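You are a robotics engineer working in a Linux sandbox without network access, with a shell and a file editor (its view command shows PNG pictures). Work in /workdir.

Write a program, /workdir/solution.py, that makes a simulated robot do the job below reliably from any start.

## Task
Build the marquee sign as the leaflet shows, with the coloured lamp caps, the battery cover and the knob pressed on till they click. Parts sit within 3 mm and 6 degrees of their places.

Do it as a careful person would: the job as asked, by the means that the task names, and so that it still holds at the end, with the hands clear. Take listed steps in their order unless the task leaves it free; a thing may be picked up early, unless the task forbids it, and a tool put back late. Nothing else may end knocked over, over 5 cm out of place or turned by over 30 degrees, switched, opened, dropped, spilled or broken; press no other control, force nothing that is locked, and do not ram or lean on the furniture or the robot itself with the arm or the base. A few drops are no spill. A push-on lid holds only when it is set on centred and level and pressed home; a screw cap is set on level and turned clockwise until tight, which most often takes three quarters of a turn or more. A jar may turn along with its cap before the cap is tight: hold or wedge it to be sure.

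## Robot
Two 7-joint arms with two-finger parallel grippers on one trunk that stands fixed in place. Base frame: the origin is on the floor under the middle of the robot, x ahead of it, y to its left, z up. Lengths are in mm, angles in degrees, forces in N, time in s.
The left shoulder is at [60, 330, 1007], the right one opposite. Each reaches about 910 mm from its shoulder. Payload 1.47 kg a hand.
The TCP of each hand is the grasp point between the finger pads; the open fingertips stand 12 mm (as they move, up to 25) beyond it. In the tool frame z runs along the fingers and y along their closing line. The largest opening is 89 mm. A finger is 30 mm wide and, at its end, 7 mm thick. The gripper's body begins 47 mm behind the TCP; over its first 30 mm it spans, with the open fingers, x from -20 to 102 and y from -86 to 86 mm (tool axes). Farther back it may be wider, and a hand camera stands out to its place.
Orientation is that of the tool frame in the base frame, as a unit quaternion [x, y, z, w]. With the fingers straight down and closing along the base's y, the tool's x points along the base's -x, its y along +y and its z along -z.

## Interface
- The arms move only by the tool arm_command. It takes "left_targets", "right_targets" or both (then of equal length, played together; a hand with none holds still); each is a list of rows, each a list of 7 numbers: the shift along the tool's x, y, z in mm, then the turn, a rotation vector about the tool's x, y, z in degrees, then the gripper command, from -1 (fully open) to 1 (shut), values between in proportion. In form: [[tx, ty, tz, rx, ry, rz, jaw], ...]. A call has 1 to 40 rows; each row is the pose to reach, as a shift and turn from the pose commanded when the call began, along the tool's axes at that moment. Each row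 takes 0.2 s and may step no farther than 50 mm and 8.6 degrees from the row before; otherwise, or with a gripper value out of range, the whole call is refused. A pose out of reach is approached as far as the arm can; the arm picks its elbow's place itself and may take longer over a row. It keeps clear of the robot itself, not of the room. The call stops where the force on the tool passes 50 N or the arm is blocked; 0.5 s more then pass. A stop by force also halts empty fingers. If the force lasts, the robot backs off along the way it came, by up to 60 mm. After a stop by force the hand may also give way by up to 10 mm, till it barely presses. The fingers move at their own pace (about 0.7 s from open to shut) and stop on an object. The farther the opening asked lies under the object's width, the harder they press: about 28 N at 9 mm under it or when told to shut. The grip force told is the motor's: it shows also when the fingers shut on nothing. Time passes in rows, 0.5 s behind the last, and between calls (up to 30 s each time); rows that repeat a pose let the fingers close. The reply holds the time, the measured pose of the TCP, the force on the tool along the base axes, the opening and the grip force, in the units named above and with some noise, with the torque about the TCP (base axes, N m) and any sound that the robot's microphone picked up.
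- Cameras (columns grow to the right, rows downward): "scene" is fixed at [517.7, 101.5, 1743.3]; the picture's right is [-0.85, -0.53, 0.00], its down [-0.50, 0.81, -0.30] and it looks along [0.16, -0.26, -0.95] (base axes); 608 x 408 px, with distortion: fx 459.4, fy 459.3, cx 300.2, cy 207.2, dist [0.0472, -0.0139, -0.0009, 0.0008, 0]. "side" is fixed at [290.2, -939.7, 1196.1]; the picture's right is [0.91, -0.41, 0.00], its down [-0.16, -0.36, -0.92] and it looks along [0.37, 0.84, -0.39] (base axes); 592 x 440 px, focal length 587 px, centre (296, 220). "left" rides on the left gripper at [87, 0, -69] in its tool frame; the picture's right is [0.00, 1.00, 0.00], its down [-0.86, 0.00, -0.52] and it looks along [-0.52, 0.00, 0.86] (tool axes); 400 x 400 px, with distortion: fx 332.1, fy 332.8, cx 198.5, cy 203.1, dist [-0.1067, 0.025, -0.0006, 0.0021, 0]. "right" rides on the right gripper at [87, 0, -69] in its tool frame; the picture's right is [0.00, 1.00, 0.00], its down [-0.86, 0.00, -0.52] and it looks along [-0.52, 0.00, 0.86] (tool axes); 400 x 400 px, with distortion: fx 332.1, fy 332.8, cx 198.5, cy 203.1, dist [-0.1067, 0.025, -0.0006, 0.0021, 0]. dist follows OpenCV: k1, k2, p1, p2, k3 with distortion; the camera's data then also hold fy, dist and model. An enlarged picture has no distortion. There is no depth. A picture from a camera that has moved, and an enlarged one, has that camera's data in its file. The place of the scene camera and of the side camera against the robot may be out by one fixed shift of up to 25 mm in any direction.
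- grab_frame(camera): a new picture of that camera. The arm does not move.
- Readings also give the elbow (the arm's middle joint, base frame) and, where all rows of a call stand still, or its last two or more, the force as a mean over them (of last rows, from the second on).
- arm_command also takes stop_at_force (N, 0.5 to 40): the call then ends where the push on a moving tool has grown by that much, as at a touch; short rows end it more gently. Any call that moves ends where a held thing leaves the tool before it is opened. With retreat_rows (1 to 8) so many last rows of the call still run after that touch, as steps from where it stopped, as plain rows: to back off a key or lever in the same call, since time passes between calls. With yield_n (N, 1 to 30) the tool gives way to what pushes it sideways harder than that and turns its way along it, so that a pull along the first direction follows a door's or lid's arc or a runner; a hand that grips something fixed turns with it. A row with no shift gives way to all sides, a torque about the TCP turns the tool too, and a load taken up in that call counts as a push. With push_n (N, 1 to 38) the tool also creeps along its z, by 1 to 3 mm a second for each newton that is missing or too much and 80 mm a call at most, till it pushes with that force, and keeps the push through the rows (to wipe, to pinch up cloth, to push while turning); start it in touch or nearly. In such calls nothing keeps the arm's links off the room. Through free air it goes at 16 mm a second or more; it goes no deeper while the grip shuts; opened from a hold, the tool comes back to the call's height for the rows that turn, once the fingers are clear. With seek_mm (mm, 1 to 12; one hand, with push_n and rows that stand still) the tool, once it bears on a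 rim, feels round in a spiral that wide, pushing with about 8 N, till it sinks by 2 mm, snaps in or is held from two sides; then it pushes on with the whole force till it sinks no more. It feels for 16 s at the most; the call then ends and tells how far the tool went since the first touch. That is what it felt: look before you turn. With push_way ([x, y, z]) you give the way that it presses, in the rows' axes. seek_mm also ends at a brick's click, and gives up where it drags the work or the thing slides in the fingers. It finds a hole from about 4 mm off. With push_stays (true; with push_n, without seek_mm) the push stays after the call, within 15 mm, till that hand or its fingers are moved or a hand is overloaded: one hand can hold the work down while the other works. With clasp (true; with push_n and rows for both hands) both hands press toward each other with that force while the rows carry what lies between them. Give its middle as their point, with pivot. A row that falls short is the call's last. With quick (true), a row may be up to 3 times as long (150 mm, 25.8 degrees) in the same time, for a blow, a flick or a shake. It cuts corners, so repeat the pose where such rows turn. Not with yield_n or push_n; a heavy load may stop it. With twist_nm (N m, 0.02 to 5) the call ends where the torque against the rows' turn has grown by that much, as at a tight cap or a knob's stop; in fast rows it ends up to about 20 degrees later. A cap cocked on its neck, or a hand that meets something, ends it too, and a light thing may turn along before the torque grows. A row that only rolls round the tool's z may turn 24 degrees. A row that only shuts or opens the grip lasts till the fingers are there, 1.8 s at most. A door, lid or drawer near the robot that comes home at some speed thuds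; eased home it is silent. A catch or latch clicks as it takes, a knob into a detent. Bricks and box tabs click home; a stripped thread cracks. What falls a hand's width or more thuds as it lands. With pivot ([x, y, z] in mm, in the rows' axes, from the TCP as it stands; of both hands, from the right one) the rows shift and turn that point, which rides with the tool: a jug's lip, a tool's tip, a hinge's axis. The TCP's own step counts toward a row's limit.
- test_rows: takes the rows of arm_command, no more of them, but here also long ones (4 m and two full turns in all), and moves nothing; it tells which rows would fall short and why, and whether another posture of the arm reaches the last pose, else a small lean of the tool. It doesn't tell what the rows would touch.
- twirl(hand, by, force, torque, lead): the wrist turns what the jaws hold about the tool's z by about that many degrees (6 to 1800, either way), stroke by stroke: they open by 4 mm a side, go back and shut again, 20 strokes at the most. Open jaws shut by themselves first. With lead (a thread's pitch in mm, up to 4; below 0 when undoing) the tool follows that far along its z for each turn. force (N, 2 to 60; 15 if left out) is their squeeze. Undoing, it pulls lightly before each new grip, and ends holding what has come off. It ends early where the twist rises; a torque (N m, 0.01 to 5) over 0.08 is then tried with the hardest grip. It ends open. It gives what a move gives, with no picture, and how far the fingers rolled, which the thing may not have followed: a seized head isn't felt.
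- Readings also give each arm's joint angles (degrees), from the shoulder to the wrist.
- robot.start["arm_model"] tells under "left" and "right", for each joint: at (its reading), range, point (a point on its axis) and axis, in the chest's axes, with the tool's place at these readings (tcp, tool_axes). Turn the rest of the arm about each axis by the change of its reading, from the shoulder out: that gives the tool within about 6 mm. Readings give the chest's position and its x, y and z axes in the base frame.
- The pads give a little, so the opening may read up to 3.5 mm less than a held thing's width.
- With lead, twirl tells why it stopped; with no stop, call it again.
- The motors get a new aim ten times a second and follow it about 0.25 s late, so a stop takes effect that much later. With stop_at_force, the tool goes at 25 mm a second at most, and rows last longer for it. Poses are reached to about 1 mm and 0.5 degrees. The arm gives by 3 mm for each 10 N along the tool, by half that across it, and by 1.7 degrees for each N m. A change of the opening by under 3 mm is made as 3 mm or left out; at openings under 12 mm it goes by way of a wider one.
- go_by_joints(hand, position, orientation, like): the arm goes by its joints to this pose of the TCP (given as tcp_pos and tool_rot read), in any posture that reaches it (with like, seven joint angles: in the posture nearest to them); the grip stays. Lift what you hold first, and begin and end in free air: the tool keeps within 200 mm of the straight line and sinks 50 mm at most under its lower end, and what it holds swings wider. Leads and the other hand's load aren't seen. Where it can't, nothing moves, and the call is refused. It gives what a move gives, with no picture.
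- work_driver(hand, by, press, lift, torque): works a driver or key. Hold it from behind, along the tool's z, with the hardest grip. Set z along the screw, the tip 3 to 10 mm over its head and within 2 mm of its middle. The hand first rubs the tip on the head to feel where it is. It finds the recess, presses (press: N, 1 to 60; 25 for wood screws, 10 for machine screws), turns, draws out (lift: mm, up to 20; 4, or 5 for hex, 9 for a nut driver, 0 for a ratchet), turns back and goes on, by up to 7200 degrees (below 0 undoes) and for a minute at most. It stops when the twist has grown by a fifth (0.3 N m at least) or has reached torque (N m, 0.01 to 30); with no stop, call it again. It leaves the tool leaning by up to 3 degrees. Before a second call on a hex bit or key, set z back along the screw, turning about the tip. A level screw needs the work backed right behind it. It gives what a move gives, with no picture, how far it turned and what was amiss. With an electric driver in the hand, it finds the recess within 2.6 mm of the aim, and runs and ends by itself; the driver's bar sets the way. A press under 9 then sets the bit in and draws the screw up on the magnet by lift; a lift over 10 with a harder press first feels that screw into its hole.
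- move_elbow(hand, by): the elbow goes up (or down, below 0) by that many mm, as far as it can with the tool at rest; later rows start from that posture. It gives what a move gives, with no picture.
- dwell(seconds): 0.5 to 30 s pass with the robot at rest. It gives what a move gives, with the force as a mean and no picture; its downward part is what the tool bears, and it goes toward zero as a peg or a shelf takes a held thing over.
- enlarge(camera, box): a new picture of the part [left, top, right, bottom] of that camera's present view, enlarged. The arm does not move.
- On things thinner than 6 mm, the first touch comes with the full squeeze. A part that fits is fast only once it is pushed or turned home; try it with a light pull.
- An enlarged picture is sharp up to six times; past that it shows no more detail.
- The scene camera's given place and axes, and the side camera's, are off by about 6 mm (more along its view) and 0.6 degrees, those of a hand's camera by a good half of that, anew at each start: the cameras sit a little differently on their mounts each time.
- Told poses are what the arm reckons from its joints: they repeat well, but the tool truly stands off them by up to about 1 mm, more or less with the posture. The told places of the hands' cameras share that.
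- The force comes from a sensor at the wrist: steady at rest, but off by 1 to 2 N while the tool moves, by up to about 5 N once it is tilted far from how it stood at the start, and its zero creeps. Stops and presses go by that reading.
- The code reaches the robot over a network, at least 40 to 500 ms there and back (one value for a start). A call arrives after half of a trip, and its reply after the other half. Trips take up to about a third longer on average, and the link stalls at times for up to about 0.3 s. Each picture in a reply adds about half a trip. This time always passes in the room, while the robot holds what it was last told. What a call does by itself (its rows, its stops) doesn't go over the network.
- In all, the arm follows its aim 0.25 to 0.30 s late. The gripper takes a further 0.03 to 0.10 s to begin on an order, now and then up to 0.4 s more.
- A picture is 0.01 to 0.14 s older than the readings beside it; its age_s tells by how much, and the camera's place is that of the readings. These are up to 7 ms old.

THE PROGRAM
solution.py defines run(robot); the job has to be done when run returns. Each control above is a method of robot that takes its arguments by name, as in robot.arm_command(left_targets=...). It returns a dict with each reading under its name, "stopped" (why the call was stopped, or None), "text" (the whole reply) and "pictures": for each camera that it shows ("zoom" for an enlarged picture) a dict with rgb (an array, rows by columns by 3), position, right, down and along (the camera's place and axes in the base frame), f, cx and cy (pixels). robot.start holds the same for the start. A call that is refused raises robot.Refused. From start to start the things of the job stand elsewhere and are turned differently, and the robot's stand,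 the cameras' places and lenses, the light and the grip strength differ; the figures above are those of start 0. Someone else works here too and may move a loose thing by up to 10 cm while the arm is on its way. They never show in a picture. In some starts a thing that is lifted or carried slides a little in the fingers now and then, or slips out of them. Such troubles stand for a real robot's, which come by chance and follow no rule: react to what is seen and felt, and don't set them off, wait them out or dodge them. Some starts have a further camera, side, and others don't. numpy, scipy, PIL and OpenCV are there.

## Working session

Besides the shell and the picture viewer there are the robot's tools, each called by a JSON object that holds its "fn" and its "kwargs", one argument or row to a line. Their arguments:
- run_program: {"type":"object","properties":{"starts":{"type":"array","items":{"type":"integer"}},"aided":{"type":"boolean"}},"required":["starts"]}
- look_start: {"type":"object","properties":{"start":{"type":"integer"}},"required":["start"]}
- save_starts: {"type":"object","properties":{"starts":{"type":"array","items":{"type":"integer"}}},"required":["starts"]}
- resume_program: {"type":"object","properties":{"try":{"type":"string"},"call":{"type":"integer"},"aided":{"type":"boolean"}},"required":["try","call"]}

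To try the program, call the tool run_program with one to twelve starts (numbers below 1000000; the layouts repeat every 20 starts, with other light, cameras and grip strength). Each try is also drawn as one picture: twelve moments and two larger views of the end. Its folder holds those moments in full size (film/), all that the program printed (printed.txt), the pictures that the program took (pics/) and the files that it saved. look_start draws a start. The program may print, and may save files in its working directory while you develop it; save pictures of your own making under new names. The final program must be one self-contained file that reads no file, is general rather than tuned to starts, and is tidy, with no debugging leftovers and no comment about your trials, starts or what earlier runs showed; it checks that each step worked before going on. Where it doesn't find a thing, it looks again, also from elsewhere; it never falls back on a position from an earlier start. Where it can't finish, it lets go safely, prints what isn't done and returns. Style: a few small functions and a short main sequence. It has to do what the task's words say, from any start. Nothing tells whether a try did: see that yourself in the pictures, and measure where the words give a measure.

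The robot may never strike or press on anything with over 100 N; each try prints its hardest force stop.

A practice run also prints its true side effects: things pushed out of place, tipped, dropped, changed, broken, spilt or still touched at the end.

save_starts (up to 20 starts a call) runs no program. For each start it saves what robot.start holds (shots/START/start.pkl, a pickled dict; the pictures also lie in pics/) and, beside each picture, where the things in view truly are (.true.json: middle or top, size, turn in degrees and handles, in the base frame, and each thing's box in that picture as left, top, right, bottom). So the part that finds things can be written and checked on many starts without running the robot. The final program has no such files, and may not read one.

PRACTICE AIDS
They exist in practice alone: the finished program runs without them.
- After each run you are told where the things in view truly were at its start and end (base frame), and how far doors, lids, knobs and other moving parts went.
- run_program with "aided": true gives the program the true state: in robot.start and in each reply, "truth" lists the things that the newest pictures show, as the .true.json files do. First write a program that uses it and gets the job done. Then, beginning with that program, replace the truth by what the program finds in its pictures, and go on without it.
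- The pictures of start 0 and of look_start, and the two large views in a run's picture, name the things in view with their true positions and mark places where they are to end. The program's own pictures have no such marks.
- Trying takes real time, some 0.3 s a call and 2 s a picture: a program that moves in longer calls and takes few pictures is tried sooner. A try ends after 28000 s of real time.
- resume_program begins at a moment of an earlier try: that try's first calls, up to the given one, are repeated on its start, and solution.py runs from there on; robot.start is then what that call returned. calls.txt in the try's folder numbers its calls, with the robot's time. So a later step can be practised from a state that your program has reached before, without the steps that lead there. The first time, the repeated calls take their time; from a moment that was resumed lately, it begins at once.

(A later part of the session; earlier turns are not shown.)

View /workdir/v/a.jpg

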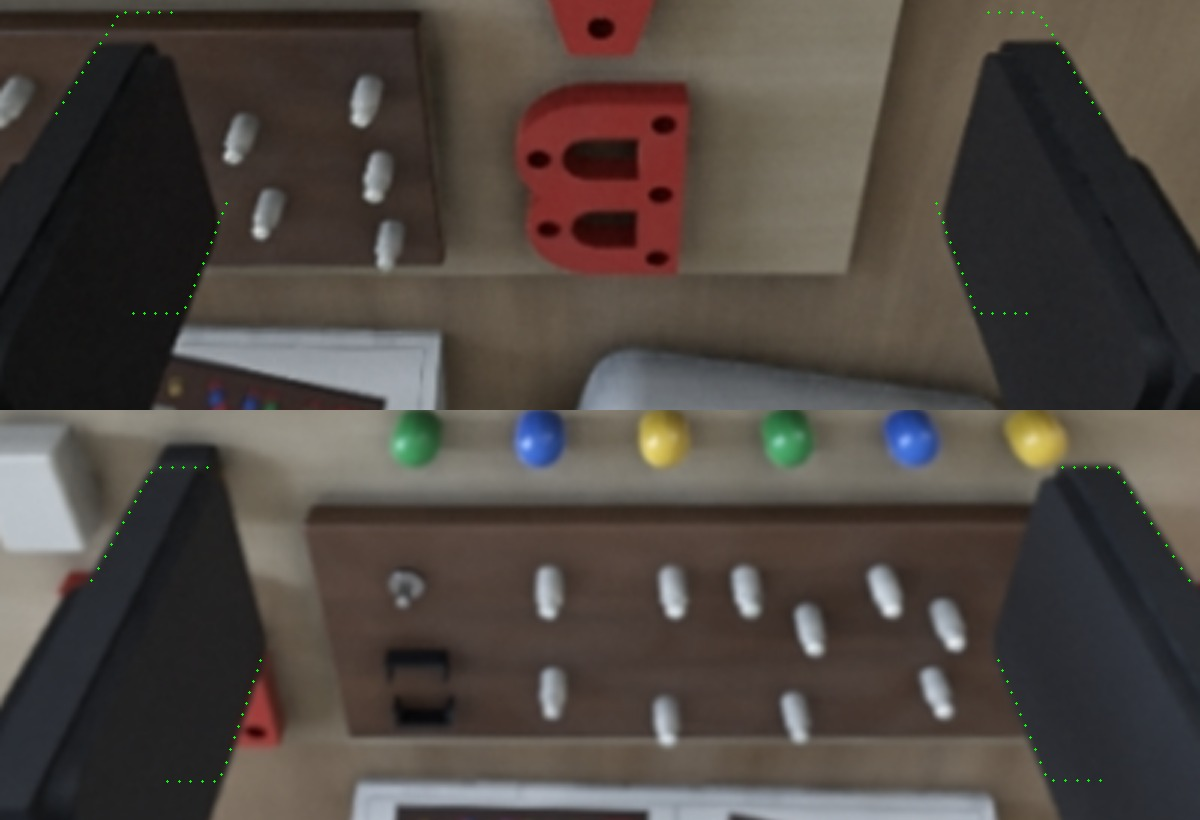

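```bash
cd /workdir && ls && ls runs && cat mk.sh && wc -l src/*.py && cat src/1_kit.py
```

```text
base.py
col.py
dev.py
g1.pkl
g1.py
g2.py
g3.py
geo0.py
kin.py
mk.sh
pics
runs
shots
solution.py
src
src_v1
start0
t1.py
t2.py
t3.py
t4.py
tile.py
v
002_start0
003_start5
004_start0
005_start0
006_start0
007_start0
008_start0
009_start0
#!/bin/bash
cd /workdir; cat src/[0-9]*.py > solution.py; [ "$1" = final ] || cat src/debug.py >> solution.py; python3 -c "import solution"
  253 src/1_kit.py
  164 src/2_see.py
  136 src/3_arm.py
  294 src/4_job.py
   52 src/debug.py
  899 total
"""Builds the BAR marquee sign: letters, lamp caps, battery, battery cover and knob.

Everything is found with the hand cameras, by fitting the known outlines of the parts to the
pictures. The hands lean outward, which adds reach and points their cameras straight down.
Lengths are in mm, angles in degrees, forces in N.
"""
from dataclasses import dataclass
from itertools import combinations, product

import cv2
import numpy as np
from scipy.ndimage import gaussian_filter1d
from scipy.optimize import least_squares
from scipy.spatial import cKDTree
from scipy.spatial.transform import Rotation

UP = np.array([0.0, 0.0, 1.0])


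class Trouble(Exception):
    """A step did not work."""


# ---------------------------------------------------------------- geometry

class Pose:
    """A place and orientation; calling it maps points out of its own frame."""

    def __init__(self, p=(0, 0, 0), R=np.eye(3)):
        self.p, self.R = np.array(p, float), R

    def __call__(self, points):
        return np.asarray(points) @ self.R.T + self.p

    def __mul__(self, other):
        return Pose(self(other.p), self.R @ other.R)

    def __add__(self, shift):
        return Pose(self.p + shift, self.R)

    def inv(self):
        return Pose(-self.p @ self.R, self.R.T)

    def moved(self, step):
        """This pose after a shift and a turn, given as six numbers in its own axes."""
        return self * Pose(step[:3], Rotation.from_rotvec(step[3:6], degrees=True).as_matrix())

    def step_to(self, other):
        turn = Rotation.from_matrix(self.R.T @ other.R).as_rotvec(degrees=True)
        return np.r_[(other.p - self.p) @ self.R, turn]

    def at_height(self, z):
        return self + (z - self.p[2]) * UP


def turned(p, yaw=0, pitch=0, roll=0):
    return Pose(p, Rotation.from_euler("ZYX", [yaw, pitch, roll], degrees=True).as_matrix())


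def bearing(vector):
    return np.degrees(np.arctan2(vector[1], vector[0]))


def towards(angle):
    return np.array([np.cos(np.radians(angle)), np.sin(np.radians(angle)), 0.0])


def wrap(angle):
    return (angle + 180) % 360 - 180


def unit(vectors):
    return vectors / np.linalg.norm(vectors, axis=-1, keepdims=True)


def tilt(pose):
    return np.degrees(np.arccos(np.clip(pose.R[2, 2], -1, 1)))


def arc(x, y, radius, first, last, count=24):
    return [(x, y) + radius * towards(a)[:2] for a in np.linspace(first, last, count)]


def disc(radius):
    return arc(0, 0, radius, 0, 345)


def oblong(width, length):
    return np.array([(-1, -1), (1, -1), (1, 1), (-1, 1)]) * (width / 2, length / 2)


class Shape:
    """An upright solid: outlines with the material to their left, and a profile of (outward offset, height)."""

    def __init__(self, outlines, profile, colour, spacing=3):
        self.outlines, self.colour = [np.array(outline, float) for outline in outlines], colour
        corners = np.vstack(self.outlines)
        sides = np.vstack([np.roll(outline, -1, 0) for outline in self.outlines]) - corners
        counts = np.ceil(np.linalg.norm(sides, axis=1) / spacing).astype(int)
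        points = np.vstack([corner + np.outer((np.arange(n) + 0.5) / n, side)
                            for corner, side, n in zip(corners, sides, counts)])
        self.tangents = np.repeat(unit(np.c_[sides, 0 * counts]), counts, 0)
        self.skin = np.stack([np.c_[points, np.full(len(points), z)] + offset * np.cross(self.tangents, UP)
                              for offset, z in profile])
        self.points = self.skin.reshape(-1, 3)
        self.cuts = np.cumsum(counts)[np.cumsum([len(outline) for outline in outlines])[:-1] - 1]
        self.height, self.radius = profile[-1][1], np.linalg.norm(corners, axis=1).max()
        self.middle = (profile[0][1] + self.height) / 2 * UP

    def rim(self, eye):
        """Points on the silhouette for that eye, and the silhouette's outward normals."""
        rays = self.skin - eye
        outermost = np.argmax((rays * np.cross(self.tangents, UP)).sum(2) / abs(rays[..., 2]), 0)
        rim = self.skin[outermost, np.arange(len(outermost))]
        return rim, unit(np.cross(self.tangents, eye - rim))

    def inside(self):
        """Points at which its colour shows."""
        return self.skin[-1] - 6 * np.cross(self.tangents, UP)


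class Lump(Shape):
    """A convex solid, which may be seen from any side."""

    def rim(self, eye):
        rays = Rotation.align_vectors([UP], [self.middle - eye])[0].apply(self.points - eye)
        flat = rays[:, :2] / rays[:, 2:]
        hull = cv2.convexHull(flat.astype(np.float32) * 1000, returnPoints=False)[:, 0]
        hull = np.r_[hull, hull[0]]
        way = np.r_[0, np.cumsum(np.linalg.norm(np.diff(flat[hull], axis=0), axis=1))]
        share, side = np.modf(np.interp((np.arange(48) + 0.5) / 48 * way[-1], way, np.arange(len(way))))
        first, second = self.points[hull[side.astype(int)]], self.points[hull[side.astype(int) + 1]]
        rim = first + share[:, None] * (second - first)
        return rim, unit(np.cross(second - first, rim - eye))

    def inside(self):
        return self.middle + [6.5 * towards(a) for a in range(0, 360, 30)]


class Mark(Shape):
    """A flat outline that shows from one side only: a patch on a part's top, or a hole in its foot."""

    def rim(self, eye):
        side = 1 if self.height else -1
        rim, normals = super().rim(eye)
        shown = len(rim) * (side * unit(eye - self.middle)[2] > 0.2)
        return rim[:shown], normals[:shown]


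# ---------------------------------------------------------------- the kit

# Per colour: what makes it stand out from mat and board, given r, g, b freed of shading and the
# brightness v; and its range of hue.
COLOURS = {
    "red": (lambda r, g, b, v: r - 1.1 * g, (-20, 16)),
    "orange": (lambda r, g, b, v: 0.8 * r - b, (16, 38)),
    "banded": (lambda r, g, b, v: abs(b - r + 22), (16, 38)),
    "brass": (lambda r, g, b, v: 0.86 * g - b, (28, 56)),
    "yellow": (lambda r, g, b, v: 0.86 * g - b, (34, 66)),
    "green": (lambda r, g, b, v: 1.1 * g - 0.7 * r - 0.4 * b, (95, 170)),
    "blue": (lambda r, g, b, v: b - 0.86 * g, (200, 250)),
    "black": (lambda r, g, b, v: b - r, None),
    "white": (lambda r, g, b, v: b * (v + 20) / 160, None),
    "light": (lambda r, g, b, v: v, None),
    "dark": (lambda r, g, b, v: -v, None),
}

ORIGIN = np.zeros(3)
BOARD = Shape([oblong(424, 176)], [(0, -20), (0, 0)], "dark", 20)
POSTS = {"B": [(-185.4, 53.1), (-185.4, 0), (-123.8, 27.9), (-185.4, -53.1), (-119.8, -27.9)],
         "A": [(-48.2, 50), (-48.2, -24.1), (-83.5, -53.1), (-12.9, -53.1)],
         "R": [(24.8, 53.1), (88.3, 27.8), (24.8, -53.1), (87.9, -53.1)]}
HOLDER_AT, SHAFT_AT = np.array([163, 32, 0]), np.array([163, -50, 0])

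POST_PROFILE = [(0, 0), (0, 15.4), (-2, 22.8), (-3.5, 25)]
POST = Shape([disc(6.35)], POST_PROFILE, "white")
POST_TIP = Shape([disc(6.35)], POST_PROFILE[1:], "white")
SHAFT = Shape([disc(9.1)], [(0, 2.5), (-6, 2.6), (-6.5, 14)], "white")
CLIP = np.array([(16.8, 12), (16.8, 27.9), (-16.8, 27.9), (-16.8, 12),
                 (-13.8, 12), (-13.8, 24.9), (13.8, 24.9), (13.8, 12)])
HOLDER = Shape([CLIP, -CLIP], [(0, 0), (0, 10)], "black", 4)

LETTERS = {
    "B": [[(-45.4, 67.6), (-45.4, -67.6)] + arc(4.8, -27.7, 39.9, -90, 48) + arc(0.8, 27.7, 39.9, -38, 90),
          [(-21.1, 12.1), (-21.1, 43.3)] + arc(0.8, 27.7, 15.6, 90, -90, 12),
          [(-21.1, -43.3), (-21.1, -12.1)] + arc(4.8, -27.7, 15.6, 90, -90, 12)],
    "A": [[(-51.7, -67.6), (-27.2, -67.6), (-18.7, -36.3), (18.7, -36.3), (27.2, -67.6), (51.7, -67.6),
           (15.9, 67.6), (-15.9, 67.6)], [(-11.8, -11.8), (0, 33), (11.8, -11.8)]],
    "R": [[(-48.1, 67.6), (-48.1, -67.6), (-23.9, -67.6), (-23.9, -12.1), (-7.9, -12.1), (22, -67.6),
           (48.6, -67.6), (17.5, -8.7)] + arc(0, 27.7, 39.9, -62, 90),
          [(-23.9, 12.1), (-23.9, 43.3)] + arc(0, 27.7, 15.6, 90, -90, 12)],
}
DOME = [(0, 0)] + [(11.7 * (np.cos(a) - 1), 13 + 11 * np.sin(a)) for a in np.radians(range(0, 90, 14))]


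@dataclass(eq=False)
class Kind:
    shape: Shape
    marks: list
    width: float         # between the fingers
    entry: float         # how far above its seat it first meets the board's fittings
    grips: list          # (x, y, height, heading) of the places where it can be gripped; none if it is round
    turns: range         # turns in which it fits its seat
    clicks: bool = False

    @property
    def model(self):
        return [(shape, ORIGIN) for shape in [self.shape, *self.marks]]

    @property
    def small(self):
        return isinstance(self.shape, Lump)


@dataclass(eq=False)
class Part:
    name: str
    kind: Kind
    seat: np.ndarray     # its foot when home, in the frame of the board's top
    home: bool = False


def letter(name, x, grips):
    kind = Kind(Shape(LETTERS[name], [(0, 0), (0, 16)], "red", 4.6), [], 24, 25, grips, range(1))
    return Part("letter " + name, kind, np.array([x, 0, 0]))


def push_on(outline, profile, colour, hole, entry, grips=()):
    turns = range(0, 360, 180 if grips else 10)
    return Kind(Lump([outline], profile, colour), [Mark([hole], [(0, 0)], "light", 5)],
                np.ptp(outline, axis=0)[0], entry, grips, turns, clicks=True)


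def caps(colour, name):
    kind = push_on(disc(11.8), DOME, colour, disc(4.8), 8.5)
    return [Part(f"{colour} cap {k}", kind, np.array([x, y, 16.5])) for k, (x, y) in enumerate(POSTS[name], 1)]


def leaflet():
    """The parts in the order of the leaflet's steps."""
    battery = Kind(Lump([oblong(26.2, 48)], [(0, 0.5), (0, 16.5), (-1, 17.5)], "banded"),
                   [Mark([oblong(26.4, 15.6)], [(0, 17.5)], "orange")], 26.4, 10, [(0, 0, 4, 90)], range(0, 360, 180))
    cover = push_on(oblong(42, 64), [(0, 0), (0, 23.3), (-1.7, 25)], "white", oblong(36, 58), 18, [(0, 0, 4, 90)])
    knob = push_on(disc(14), [(0, 0), (0, 16), (-2, 18)], "brass", disc(3.4), 10)
    return [letter("R", 60.7, [(-36, -30, 2.5, 90), (-36, 27.7, 4.5, 90), (22, -40, 2.5, 118), (-8, 55.4, 4.5, 0)]),
            letter("A", -48.2, [(35.8, -54, 2.5, 104.8), (-35.8, -54, 2.5, 75.2)]),
            letter("B", -152.2, [(-33.3, -27.7, 4.5, 90), (-33.3, 27.7, 4.5, 90), (-5, -55.4, 4.5, 0)]),
            *caps("yellow", "B"), *caps("green", "A"), *caps("blue", "R"),
            Part("battery pack", battery, HOLDER_AT),
            Part("battery cover", cover, HOLDER_AT),
            Part("knob", knob, SHAFT_AT + 4 * UP)]
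```

```bash
cd /workdir && cat src/2_see.py
```

```text
# ---------------------------------------------------------------- seeing

# How far a fit may change x, y, z and the turns about them.
FLAT = np.array([10, 10, 0, 0, 0, 5.0])
LEVEL = np.array([10, 10, 10, 0, 0, 5.0])
FREE = np.array([10, 10, 10, 10, 10, 10.0])


class View:
    """A picture without distortion, with its camera's pose. Hidden pixels hold NaN."""

    def __init__(self, picture, pose):
        self.pose, self.f = pose, picture["f"]
        self.centre = np.array([picture["cx"], picture["cy"]]) - 0.5
        self.rgb = np.array(picture["rgb"], np.float32)
        if "dist" in picture:
            ideal = np.array([[self.f, 0, self.centre[0]], [0, self.f, self.centre[1]], [0, 0, 1]])
            lens = ideal + np.diag([0, picture["fy"] - self.f, 0])
            self.rgb = cv2.undistort(self.rgb, lens, np.array(picture["dist"]), None, ideal)

    def pixels(self, points):
        local = self.pose.inv()(points)
        return (self.centre + self.f * local[..., :2] / np.maximum(local[..., 2:], 10)).astype(np.float32)

    def on_level(self, pixels, z):
        rays = np.c_[(pixels - self.centre) / self.f, np.ones(len(pixels))] @ self.pose.R.T
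        return self.pose.p + rays * (z - self.pose.p[2]) / rays[:, 2:]

    def colours(self, grid):
        return cv2.remap(self.rgb, self.pixels(grid), None, cv2.INTER_LINEAR, borderValue=(np.nan,) * 3)

    def grain(self, point):
        """The size of a pixel at that point."""
        return max(self.pose.inv()(point)[2], 80) / self.f

    def hide(self, points):
        mask = np.zeros(self.rgb.shape[:2], np.uint8)
        cv2.fillConvexPoly(mask, cv2.convexHull(np.round(self.pixels(points)).astype(np.int32)), 1)
        self.rgb[cv2.dilate(mask, np.ones((5, 5))) > 0] = np.nan


def tone(rgb, colour):
    """How strongly the colour shows in each pixel."""
    brightness = rgb.mean(2)
    return COLOURS[colour][0](*(100 * rgb.transpose(2, 0, 1) / (brightness + 20)), brightness)


def trace(view, shape, pose, reach):
    """Seeks the edge across the visible silhouette; gives rows of point, normal and offset (NaN: no edge)."""
    rim, normals = shape.rim(pose.inv()(view.pose.p))
    if not len(rim):
        return np.zeros((0, 7))
    rim, normals, pitch = pose(rim), normals @ pose.R.T, view.grain(pose(shape.middle)) / 2
    across = np.arange(-int(reach / pitch) - 4, int(reach / pitch) + 5) * pitch
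    rgb = view.colours(rim[:, None] + across[:, None] * normals[:, None])
    fall, change = (-gaussian_filter1d(values, 1.5, axis=1, order=1, mode="nearest", truncate=2.5)
                    for values in (tone(rgb, shape.colour), rgb))
    visible = np.isfinite(fall[:, abs(across) < 2.5 * pitch]).all(1)
    edge = np.nan_to_num(np.sqrt(np.maximum(fall, 0) * np.linalg.norm(change, axis=2)))
    best = across[edge.argmax(1)]
    weight = np.maximum(edge - 0.6 * edge.max(1)[:, None], 1e-9) * (abs(across - best[:, None]) < 4.5 * pitch)
    offsets = np.where((edge.max(1) > 1.5) & (abs(best) <= reach + pitch), weight @ across / weight.sum(1), np.nan)
    return np.c_[rim, normals, offsets][visible]


def solve(slopes, offsets, scatter):
    """Least squares that pay little heed to outliers and keep each unknown to about 1."""
    x, weights = None, np.ones(len(offsets))
    for scale in np.geomspace(4, 1, 8) * scatter:
        x = np.linalg.solve(slopes.T * weights @ slopes + 0.5 * np.eye(slopes.shape[1]), slopes.T * weights @ offsets)
        weights = 1 / (1 + ((offsets - slopes @ x) / scale) ** 2) ** 2
    return x


@dataclass(eq=False)
class Fit:
    pose: Pose
    agreement: float     # the share of the visible silhouette that lies on an edge
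    evidence: int        # points of the silhouette for it, less those against


def fit(views, model, pose, freedom=FLAT, axes=np.eye(3), reach=5):
    """Fits the pose of a model, which is a list of (shape, position), to the views."""
    grain = views[0].grain(pose.p)
    for span in (reach, reach, reach * 0.7, 2.5, 2):
        edges = np.vstack([trace(view, shape, pose * Pose(at), span) for view in views for shape, at in model])
        points, normals, offsets = np.split(edges[np.isfinite(edges[:, 6])], [3, 6], axis=1)
        pivot = Pose(pose(model[0][0].middle), axes)
        slopes = np.c_[normals @ axes, np.radians(np.cross(points - pivot.p, normals)) @ axes] * freedom
        slopes = np.c_[slopes, np.full(len(points), 0.2)]  # blur and gloss shift all edges in or out
        x = solve(slopes, offsets[:, 0], span / 4 + grain / 2)
        pose = pivot.moved(x[:6] * freedom) * pivot.inv() * pose
    x[6] = np.clip(0.2 * x[6], -0.3 - grain, 0.3 + grain) / 0.2
    agreeing = np.sum(abs(offsets[:, 0] - slopes @ x) < 0.55 + 0.6 * grain)
    return Fit(pose, agreeing / max(len(edges), 20), 2 * agreeing - len(edges))


def peaks(score, apart, count):
    """(column, row) of the highest local maxima."""
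    rows, columns = np.nonzero((score == cv2.dilate(score, np.ones((apart, apart)))) & (score > 0))
    return np.c_[columns, rows][np.argsort(-score[rows, columns])[:count]]


def stencil(shape, yaw, cell):
    """A filter for the mean inside the turned outline, less the mean just around it."""
    half = int(shape.radius / cell) + 5
    inside = np.zeros((2 * half + 1,) * 2, np.float32)
    turn = turned(ORIGIN, yaw).R[:2, :2]
    cv2.fillPoly(inside, [np.round(outline @ turn.T / cell + half).astype(np.int32) for outline in shape.outlines], 1)
    around = cv2.dilate(inside, np.ones((7, 7))) - inside
    return inside / inside.sum() - around / around.sum()


def has_colour(view, shape, pose):
    inner = view.colours(pose(shape.inside())[None])[0]
    if np.isnan(inner).mean() > 0.4:
        return False
    hue, saturation, _ = cv2.cvtColor(np.nanmedian(inner, 0)[None, None], cv2.COLOR_RGB2HSV)[0, 0]
    hues = COLOURS[shape.colour][1]
    return saturation > 0.33 and (hue - hues[0]) % 360 < hues[1] - hues[0] if hues else saturation < 0.2


def spot(view, kind, level):
    """Rough poses, upright on that level, of what looks like things of this kind."""
    cell, shape = 1.5, kind.shape
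    middle = view.on_level(view.centre[None], level + (shape.middle[2] if kind.small else shape.height))[0]
    half = 0.62 * np.linalg.norm(view.pose.p - middle)
    span = np.arange(-half, half, cell)
    grid = np.stack([*np.meshgrid(span, span), np.zeros((len(span),) * 2)], 2) + middle
    image = tone(view.colours(grid), shape.colour).astype(np.float32)
    image = np.nan_to_num(image, nan=np.nanmedian(image))
    yaws = range(0, 360 // len(kind.turns), 5) if kind.grips else [0]
    scores = np.array([cv2.filter2D(image, -1, stencil(shape, yaw, cell)) for yaw in yaws])
    poses = [turned(grid[row, column], yaws[scores[:, row, column].argmax()]).at_height(level)
             for column, row in peaks(scores.max(0) - 10, int(shape.radius) | 1, 25)]
    return [pose for pose in poses if has_colour(view, shape, pose)]


def match_pegs(view, pegs):
    """The pose that best lays the pattern of pegs on the picture's bright spots, at any distance."""
    bright = np.nan_to_num(view.rgb[..., 1:].max(2), nan=np.nanmedian(view.rgb))
    contrast = cv2.GaussianBlur(bright, (0, 0), 3) / (cv2.medianBlur(bright.astype(np.uint8), 41) + 20.0)
    spots = peaks(contrast - 1.1, 15, 40)
    if len(spots) < 6:
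        return None
    level = view.pose.p[2] - 350
    flat = view.on_level(spots, level)[:, :2]
    tree, seen, pattern = cKDTree(flat), flat @ (1, 1j), pegs[:, :2] @ (1, 1j)
    layouts = np.vstack([(seen[:, None, None] + (seen - seen[:, None])[..., None] * (pattern - a) / (b - a))
                         .reshape(-1, len(pegs)) for a, b in combinations(pattern, 2) if 100 < abs(b - a) < 160])
    factors = (layouts[:, 1] - layouts[:, 0]) / (pattern[1] - pattern[0])
    gaps, nearest = tree.query(np.stack([layouts.real, layouts.imag], 2))
    closeness = np.maximum(1 - (gaps / (9 * abs(factors[:, None]) + 1e-9)) ** 2, 0)
    best = np.argmax(closeness.sum(1) * (abs(factors) > 0.55) * (abs(factors) < 2.2))
    hit = closeness[best] > 0
    if hit.sum() < 5:
        return None
    start = [*flat[nearest[best]].mean(0), level, np.angle(factors[best], deg=True)]
    rays = view.on_level(spots[nearest[best, hit]], view.pose.p[2] - 1) - view.pose.p
    x = least_squares(lambda v: np.cross(turned(v[:3], v[3])(pegs[hit]) - view.pose.p, rays).ravel(), start,
                      loss="soft_l1").x
    return turned(x[:3], x[3])
```

```bash
cd /workdir && cat src/3_arm.py src/4_job.py
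```

```text
# ---------------------------------------------------------------- moving

LEAN = 31                            # at this lean a hand's camera looks straight down
EDGE = np.array([-15, 0, 24.7])      # the lowest edge of the leaning fingers, in the tool frame
CAMERA = np.array([87, 0, -69.0])
OPEN = 89


def leaning(point, heading, lean=LEAN, by=EDGE):
    """The tool pose that leans toward the heading and has its point `by` at the given point."""
    return turned(point, heading, -lean, 180) * Pose(-by)


def finger_room(tool, opening, obstacles):
    """The least distance from the fingers to any of the points."""
    x, y, z = tool.inv()(obstacles).T
    thickness = np.interp(EDGE[2] - z, [17, 18, 40, 56, 72], [6.5, 12, 14, 26, 45])
    return np.max([abs(x) - 15, abs(y) - opening / 2 - thickness, z - EDGE[2]], 0).min()


class Arm:
    def __init__(self, robot, hand):
        self.robot, self.hand = robot, hand
        self.side = 1 if hand == "left" else -1
        self.shoulder = np.add(robot.start["chest position"], robot.start["arm_model"][hand]["point"][0])
        self.opening, self.clicks, self.mount_error = OPEN, 0, np.zeros(6)
        self.read(robot.start)
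        self.aim = self.pose

    def read(self, reply):
        position, turn, force, self.width = (reply[f"{self.hand}_{name}"]
                                             for name in ("tcp_pos", "tool_rot", "contact_force", "grip_width"))
        self.pose, self.force = Pose(position, Rotation.from_quat(turn).as_matrix()), np.array(force)
        self.clicks += any(sound in str(reply.get("heard")) for sound in ("snap", "click"))
        return reply["stopped"]

    def spare_reach(self, tool):
        shoulder = tool.inv()(self.shoulder)
        return 640 - np.hypot(np.hypot(*shoulder[:2]) - 76, shoulder[2] + 247)

    def heading_to(self, point):
        return bearing(point - self.shoulder)

    def play(self, path, **options):
        """Runs through the poses, one a row, and keeps track of the commanded pose. Tells why it stopped."""
        jaw = 1 - 2 * self.opening / OPEN
        rows = [[*map(float, self.aim.step_to(pose)), float(jaw)] for pose in path]
        stopped = self.read(self.robot.arm_command(**{self.hand + "_targets": rows}, **options))
        self.aim = self.pose if stopped else path[-1]
        return stopped

    def line(self, target, stride):
        step = self.aim.step_to(target)
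        count = min(40, 1 + int(max(np.linalg.norm(step[:3]) / stride, np.linalg.norm(step[3:]) / 7)))
        return [self.aim.moved(step * k / count) for k in range(1, count + 1)]

    def go(self, target, stride=40):
        """Moves through free air."""
        stopped = self.play(self.line(target, stride))
        if stopped:
            raise Trouble(stopped)
        error = self.aim.step_to(self.pose)
        self.aim = self.aim.moved(error * (1 if np.linalg.norm(error) > 2.5 else 0.45))

    def settle(self, target, within=0.4):
        """Moves to a pose and repeats that till the coarse steps of the joints land close to it."""
        for _ in range(5):
            self.go(target)
            if np.linalg.norm((self.pose.p - target.p) * (1, 1, 0.3)) < within:
                break

    def lower(self, depth, force=3, stride=2):
        """Goes straight down till it touches something; tells whether it did."""
        target = self.aim + -depth * UP
        touched = self.play(self.line(target, stride), stop_at_force=force)
        if touched:
            self.aim = target.at_height(self.pose.p[2])
        return bool(touched)

    def rise(self, z):
        if self.aim.p[2] < z - 2:
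            self.go(self.aim.at_height(z), 20)

    def travel(self, target, z):
        """Goes to the target by a way that keeps the TCP above z till it is over it."""
        self.rise(z)
        self.go(target.at_height(max(z, target.p[2])))
        if target.p[2] < z:
            self.go(target, 20)

    def grip(self, opening):
        if opening != self.opening:
            self.opening = opening
            self.play([self.aim] * 2)

    def park(self):
        """Takes the rest posture: to the side, elbow up, camera outward."""
        rest = leaning(self.shoulder + (440, 110 * self.side, -20), 0)
        self.read(self.robot.go_by_joints(hand=self.hand, position=rest.p.tolist(), like=[0, 0, 0, 130, 0, 15, 0],
                                          orientation=Rotation.from_matrix(rest.R).as_quat().tolist()))
        self.aim = self.pose

    def vantage(self, point, distance, heading=None, lean=LEAN):
        """A pose in reach from which the camera looks at the point."""
        heading = self.heading_to(point) if heading is None else heading
        tool = leaning(point, heading, lean, CAMERA + distance * np.array([-0.518, 0, 0.855]))
        while self.spare_reach(tool) < 0:
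            tool = tool + -5 * towards(self.heading_to(tool.p))
        return tool

    def look(self):
        """A view from the hand's camera, with the fingers hidden."""
        picture = self.robot.grab_frame(camera=self.hand)["pictures"][self.hand]
        axes = Rotation.from_matrix(np.c_[picture["right"], picture["down"], picture["along"]]).as_matrix()
        view = View(picture, Pose(picture["position"], axes).moved(self.mount_error))
        tip = np.interp(self.width, [0, 45, 60, 89], [25.5, 24.5, 22.5, 13])
        for side in (1, -1):
            for sections in ([(tip, 7), (tip - 19, 12), (tip - 40, 14)], [(tip - 40, 14), (tip - 60, 30)]):
                view.hide(self.pose([(x, side * (self.width / 2 + y), z)
                                     for z, thickness in sections for x, y in product((-15, 15), (0, thickness))]))
        return view

    def press(self):
        """From a touch, pushes straight down, harder and harder till a click is heard, and lets up."""
        start, rest, clicks = self.aim, self.force, self.clicks
        back = -0.2 * towards(self.heading_to(start.p))
        for _ in range(16):
            push = self.force - rest
            if self.clicks > clicks or push[2] > 41 or self.pose.p[2] < start.p[2] - 12:
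                break
            relief = np.clip(0.3 * push, -1.5, 1.5) * (1, 1, 0)
            if self.play(self.line(self.aim + (back - UP) * (5 if push[2] < 28 else 3) + relief, 3)):
                break
        self.play(self.line(start + 3 * UP, 15))


# ---------------------------------------------------------------- the job

ORIGIN = (0, 0, 0)


class Bench:
    """The two arms, and what is known of the board and the parts."""

    def __init__(self, robot):
        self.arms = [Arm(robot, "right"), Arm(robot, "left")]
        self.parts = leaflet()
        self.board = None
        self.loose = []

    @property
    def table(self):
        return self.board.p[2] - BOARD_THICKNESS

    @property
    def clear(self):
        """The height of the TCP at which a held part passes over everything."""
        return self.board.p[2] + 85

    def use(self, arm):
        if arm is not self.arm:
            self.arm.rise(self.arm.shoulder[2] - 110)
            self.arm.park()
            self.arm = arm
        return arm

    def look_at(self, point, distance, heading=None, lean=LEAN):
        self.arm.travel(self.arm.vantage(point, distance, heading, lean), self.clear)
        return self.arm.look()

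    def fittings(self):
        """What shows of the board's pegs and fittings by now, as a model."""
        home = [part for part in self.parts if part.home]
        model = [(part.shape, part.seat.p) for part in home if part.clicks]
        bare = [(POST_TIP if any(part.name == "letter " + name for part in home) else POST, (x, y, 0))
                for name in POSTS for x, y in POSTS[name]]
        bare += [(SHAFT, SHAFT_AT)] + [(clip, HOLDER_AT) for clip in CLIPS]
        return model + [(shape, np.array(at)) for shape, at in bare
                        if all(np.hypot(*(part.seat.p - at)[:2]) > 1 for part in home)]

    def obstacles(self, but):
        """Points on everything that the fingers have to miss, except for the thing at `but`."""
        things = self.loose + [(part.shape, self.board * part.seat) for part in self.parts if part.home]
        things += [(shape, self.board * Pose(at)) for shape, at in self.fittings()]
        things += [(Shape(oblong(424, 176), [(0, 0)], "black", 5), self.board)]
        return np.vstack([pose(shape.skin.reshape(-1, 3)) for shape, pose in things
                          if np.hypot(*(pose.p - but)[:2]) > 10])


def find_board(bench):
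    """Scans the table from high up till the pattern of the board's pegs is seen."""
    model = bench.fittings()
    pegs = np.array([at + UP * shape.skin[0, [0, -1], 2].mean() for shape, at in model if at[0] < 120])
    for x, y in product((660, 780, 520), (-150, 100, -400, 350)):
        arm = bench.use(bench.arms[y > 200]) if bench.arm.opening else bench.arm
        arm.travel(arm.vantage(np.array([x, y, arm.shoulder[2] - 250]), 390), arm.shoulder[2] - 110)
        view = arm.look()
        guess = match_pegs(view, pegs)
        if guess:
            pose, agreement = fit(view, model, guess, FLAT + (0, 0, 20, 0, 0, 0))
            if agreement > 0.55:
                bench.board = pose.at_height(bench.board.p[2]) if bench.board else pose
                return
    raise Trouble("the back board is not to be seen")


def calibrate(bench, arm):
    """Finds how the arm's camera sits on its mount, from several views of the posts."""
    bench.use(arm)
    model = [(shape, at) for shape, at in bench.fittings() if shape is POST]
    target = min(bench.board([(-130, -10, 15), (35, 0, 15)]), key=lambda p: np.linalg.norm(p - arm.shoulder))
    sightings = []
    for distance, turn, lean in ((300, 0, LEAN), (190, -35, LEAN), (200, 0, 15), (190, 35, LEAN), (190, 0, 46)):
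        view = bench.look_at(target, distance, arm.heading_to(target) + turn, lean)
        rough = fit(view, model, bench.board, reach=10)[0]
        pose, agreement = fit(view, model, rough, FLAT + (0, 0, 5, 0, 0, 0))
        if agreement < 0.6:
            raise Trouble("the posts are not where they were")
        sightings.append((view.pose, Edges(view, model, pose, 1.5)))

    def misfits(x):
        board = bench.board.moved(np.r_[x[6:9], 0, 0, x[9]])
        errors = [edges.misfit(camera.moved(x[:6]) + sway, board)
                  for (camera, edges), sway in zip(sightings, x[10:].reshape(-1, 3))]
        return np.concatenate([*errors, x[:3] / 8, x[3:6] / 1, x[10:] * 1.2])

    x = least_squares(misfits, np.zeros(10 + 3 * len(sightings)), loss="soft_l1", f_scale=0.4).x
    if abs(x[10:]).max() > 2:
        raise Trouble("the views of the posts disagree")
    arm.mount_error += x[:6]
    bench.board = bench.board.moved(np.r_[x[6:9], 0, 0, x[9]])


def note_loose(bench, view, shape):
    """Notes the loose things of that shape that the view shows, and gives their poses."""
    found = [pose for pose in detect(view, shape, bench.table)
             if not np.all(abs(bench.board.inv()(pose.p)[:2]) < (212, 88))]
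    bench.loose = [(s, old) for s, old in bench.loose if all(np.linalg.norm(old.p - new.p) > 15 or s is not shape for new in found)]
    bench.loose += [(shape, pose) for pose in found]
    return found


def survey(bench, part):
    """Looks over the table around the board till a thing of the part's kind is known."""
    shapes = list(dict.fromkeys(other.shape for other in bench.parts if not other.home))
    for x, y in ((220, -110), (-30, -160), (-270, -110), (0, 60), (430, -30), (-450, -30)):
        if any(shape is part.shape for shape, _ in bench.loose):
            break
        view = bench.look_at(bench.board((x, y, 0)), 360)
        for shape in shapes:
            note_loose(bench, view, shape)


def find(bench, part):
    """The pose of a loose thing of the part's kind, from close by."""
    for _ in range(8):
        survey(bench, part)
        known = [entry for entry in bench.loose if entry[0] is part.shape]
        if not known:
            break
        entry = min(known, key=lambda e: np.linalg.norm(e[1].p - bench.board(part.seat.p)))
        bench.loose.remove(entry)
        spot = entry[1].p
        if bench.arm.spare_reach(leaning(spot + 100 * UP, bench.arm.heading_to(spot))) < 0:
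            bench.use(min(bench.arms, key=lambda arm: np.linalg.norm(spot - arm.shoulder)))
        bench.arm.rise(bench.clear)
        bench.arm.opening = OPEN
        found = note_loose(bench, bench.look_at(spot, 215), part.shape)
        if found:
            return min(found, key=lambda pose: np.linalg.norm(pose.p - spot))
    raise Trouble("it is not to be seen")


def holds(part, lean):
    """The tool poses, in the part's frame, in which it can be gripped."""
    grips = part.grips or [(*(1.5 * UP - 2 * towards(a)), a) for a in range(0, 360, 10)]
    return [leaning(grip[:3], grip[3], lean) for grip in grips]


def ease(bench, arm, tool, opening, obstacles):
    """How well the arm can take this pose; far below zero where it cannot."""
    reach = min(arm.spare_reach(tool), arm.spare_reach(tool.at_height(bench.clear)))
    twist = abs(wrap(bearing(tool.R[:, 0]) - arm.heading_to(tool.p)))
    return 20 * min(reach, 0) + 10 * min(finger_room(tool, opening, obstacles) - 4, 0) - twist ** 2 / 100


def best_seat(bench, arm, part, hold):
    """The part's pose on the board that is easiest to reach with that hold, and its ease."""
    obstacles = bench.obstacles(bench.board(part.seat.p))
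    seats = [part.seat * turned(ORIGIN, turn) for turn in (part.turns if part.grips else range(0, 360, 10))]
    if part.name.startswith("letter"):
        obstacles = obstacles[:1] - 100 * UP
    return max(((seat, ease(bench, arm, bench.board * seat * hold, part.width + 6, obstacles)) for seat in seats),
               key=lambda option: option[1])


def plan(bench, part, pose):
    """Chooses the arm, its hold on the part, and the part's turn on its seat."""
    options, obstacles = [], bench.obstacles(pose.p)
    for arm, lean in product(bench.arms, (LEAN, 42)):
        ranked = sorted(((ease(bench, arm, pose * hold, part.width + 10, obstacles), hold) for hold in holds(part, lean)),
                        key=lambda option: -option[0])
        for pick_ease, hold in ranked[:2]:
            seat, seat_ease = best_seat(bench, arm, part, hold)
            options.append((pick_ease + seat_ease - 3 * abs(lean - LEAN) - 20 * (arm is not bench.arm), arm, hold, seat))
    score, arm, hold, seat = max(options, key=lambda option: option[0])
    if score < -300:
        raise Trouble("it is out of reach")
    return arm, hold, seat


def check_hold(arm, part):
    if abs(arm.width - part.width) > 4:
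        raise Trouble(f"the fingers are {arm.width:.0f} mm apart")


def pick(bench, part, pose, hold):
    """Grips the part and lifts it; gives its pose in the tool frame."""
    arm = bench.arm
    above = (part.shape.height + 6) * UP
    arm.opening = part.width + 9
    arm.travel(pose * hold + above, bench.clear)
    pose, agreement = fit(arm.look(), [(part.shape, ORIGIN)], pose)
    if agreement < 0.6:
        raise Trouble("it is no longer where it was seen")
    arm.settle(pose * hold + above, 0.6)
    if arm.lower(above[2], 4, 4):
        if arm.pose.p[2] > (pose * hold).p[2] + 3:
            raise Trouble("the fingers met something")
        arm.go(arm.aim + UP)
    arm.grip(0)
    check_hold(arm, part)
    held = arm.pose.inv() * pose
    arm.rise(bench.clear)
    check_hold(arm, part)
    return Pose(held.p * (1, 0, 1) + hold.inv().p * (0, 1, 0), hold.inv().R)


def see_held(arm, view, part, held):
    """The part's pose in the tool frame, as the view shows it."""
    pose, agreement = fit(view, [(part.shape, ORIGIN)], arm.pose * held)
    if agreement < 0.5:
        raise Trouble("it has shifted in the fingers")
    return arm.pose.inv() * pose


def carry(bench, part, held, seat):
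    """Brings the part over its seat, after a look at both; gives its pose in the tool frame."""
    arm = bench.arm
    for _ in range(3):
        tool = bench.board * seat * held.inv()
        arm.travel(tool.at_height(bench.clear + 15) + -35 * towards(bearing(tool.R[:, 0])), bench.clear)
        check_hold(arm, part)
        view = arm.look()
        held = see_held(arm, view, part, held)
        view.hide((arm.pose * held)(part.shape.skin.reshape(-1, 3)))
        board, agreement = fit(view, bench.fittings(), bench.board)
        if agreement > 0.6:
            bench.board = board
            arm.settle(board * seat * held.inv() + (part.entry + 20) * UP, 2)
            held = see_held(arm, arm.look(), part, held)
            arm.settle(board * seat * held.inv() + (part.entry + 4) * UP)
            return held
        find_board(bench)
    raise Trouble("its seat is not to be seen")


def set_down(bench, part, held, seat):
    """Lowers the part onto its seat, feeling around in small circles where it catches."""
    arm = bench.arm
    home = (bench.board * seat * held.inv()).p[2]
    for radius in (0.8, 1.5, 2.2, 3, None):
        arm.lower(arm.aim.p[2] - home + 4)
        check_hold(arm, part)
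        if arm.pose.p[2] - home < (8 if part.entry > 20 else 3.5):
            return
        if radius:
            centre = arm.aim + -3.5 * UP
            arm.play([centre] + [centre + radius * towards(a) for a in range(0, 400, 36)] + [centre])
            arm.play([centre.at_height(arm.pose.p[2])])
    raise Trouble("it does not go onto its seat")


def press_home(bench, part):
    """Presses on the middle of the part's top with the shut fingertips."""
    arm = bench.arm
    top = bench.board(part.seat.p + part.shape.height * UP)
    arm.rise(top[2] + 38)
    arm.grip(0)
    arm.settle(leaning(top + 8 * UP, arm.heading_to(top)), 0.7)
    if not arm.lower(12):
        raise Trouble("it is not on its seat")
    arm.press()


def fit_part(bench, part):
    pose = find(bench, part)
    arm, hold, seat = plan(bench, part, pose)
    bench.use(arm)
    held = carry(bench, part, pick(bench, part, pose, hold), seat)
    bench.loose = [entry for entry in bench.loose if entry[1] is not pose]
    clicks = arm.clicks
    set_down(bench, part, held, seat)
    arm.grip(part.width + 6)
    if part.clicks and arm.clicks == clicks:
        press_home(bench, part)
        if arm.clicks == clicks:
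            raise Trouble("it did not click")
    part.home = True


def run(robot):
    bench = Bench(robot)
    for arm in bench.arms:
        arm.park()
    find_board(bench)
    for arm in bench.arms[::-1]:
        calibrate(bench, arm)
    for part in bench.parts:
        try:
            fit_part(bench, part)
        except Trouble as trouble:
            print("TROUBLE", part.name, trouble)
            bench.arm.look()
            bench.arm.grip(part.width + 6)
            bench.arm.rise(bench.clear + 60)
            bench.arm.look()
    bench.arm.rise(bench.clear + 50)
    bench.arm.park()
```

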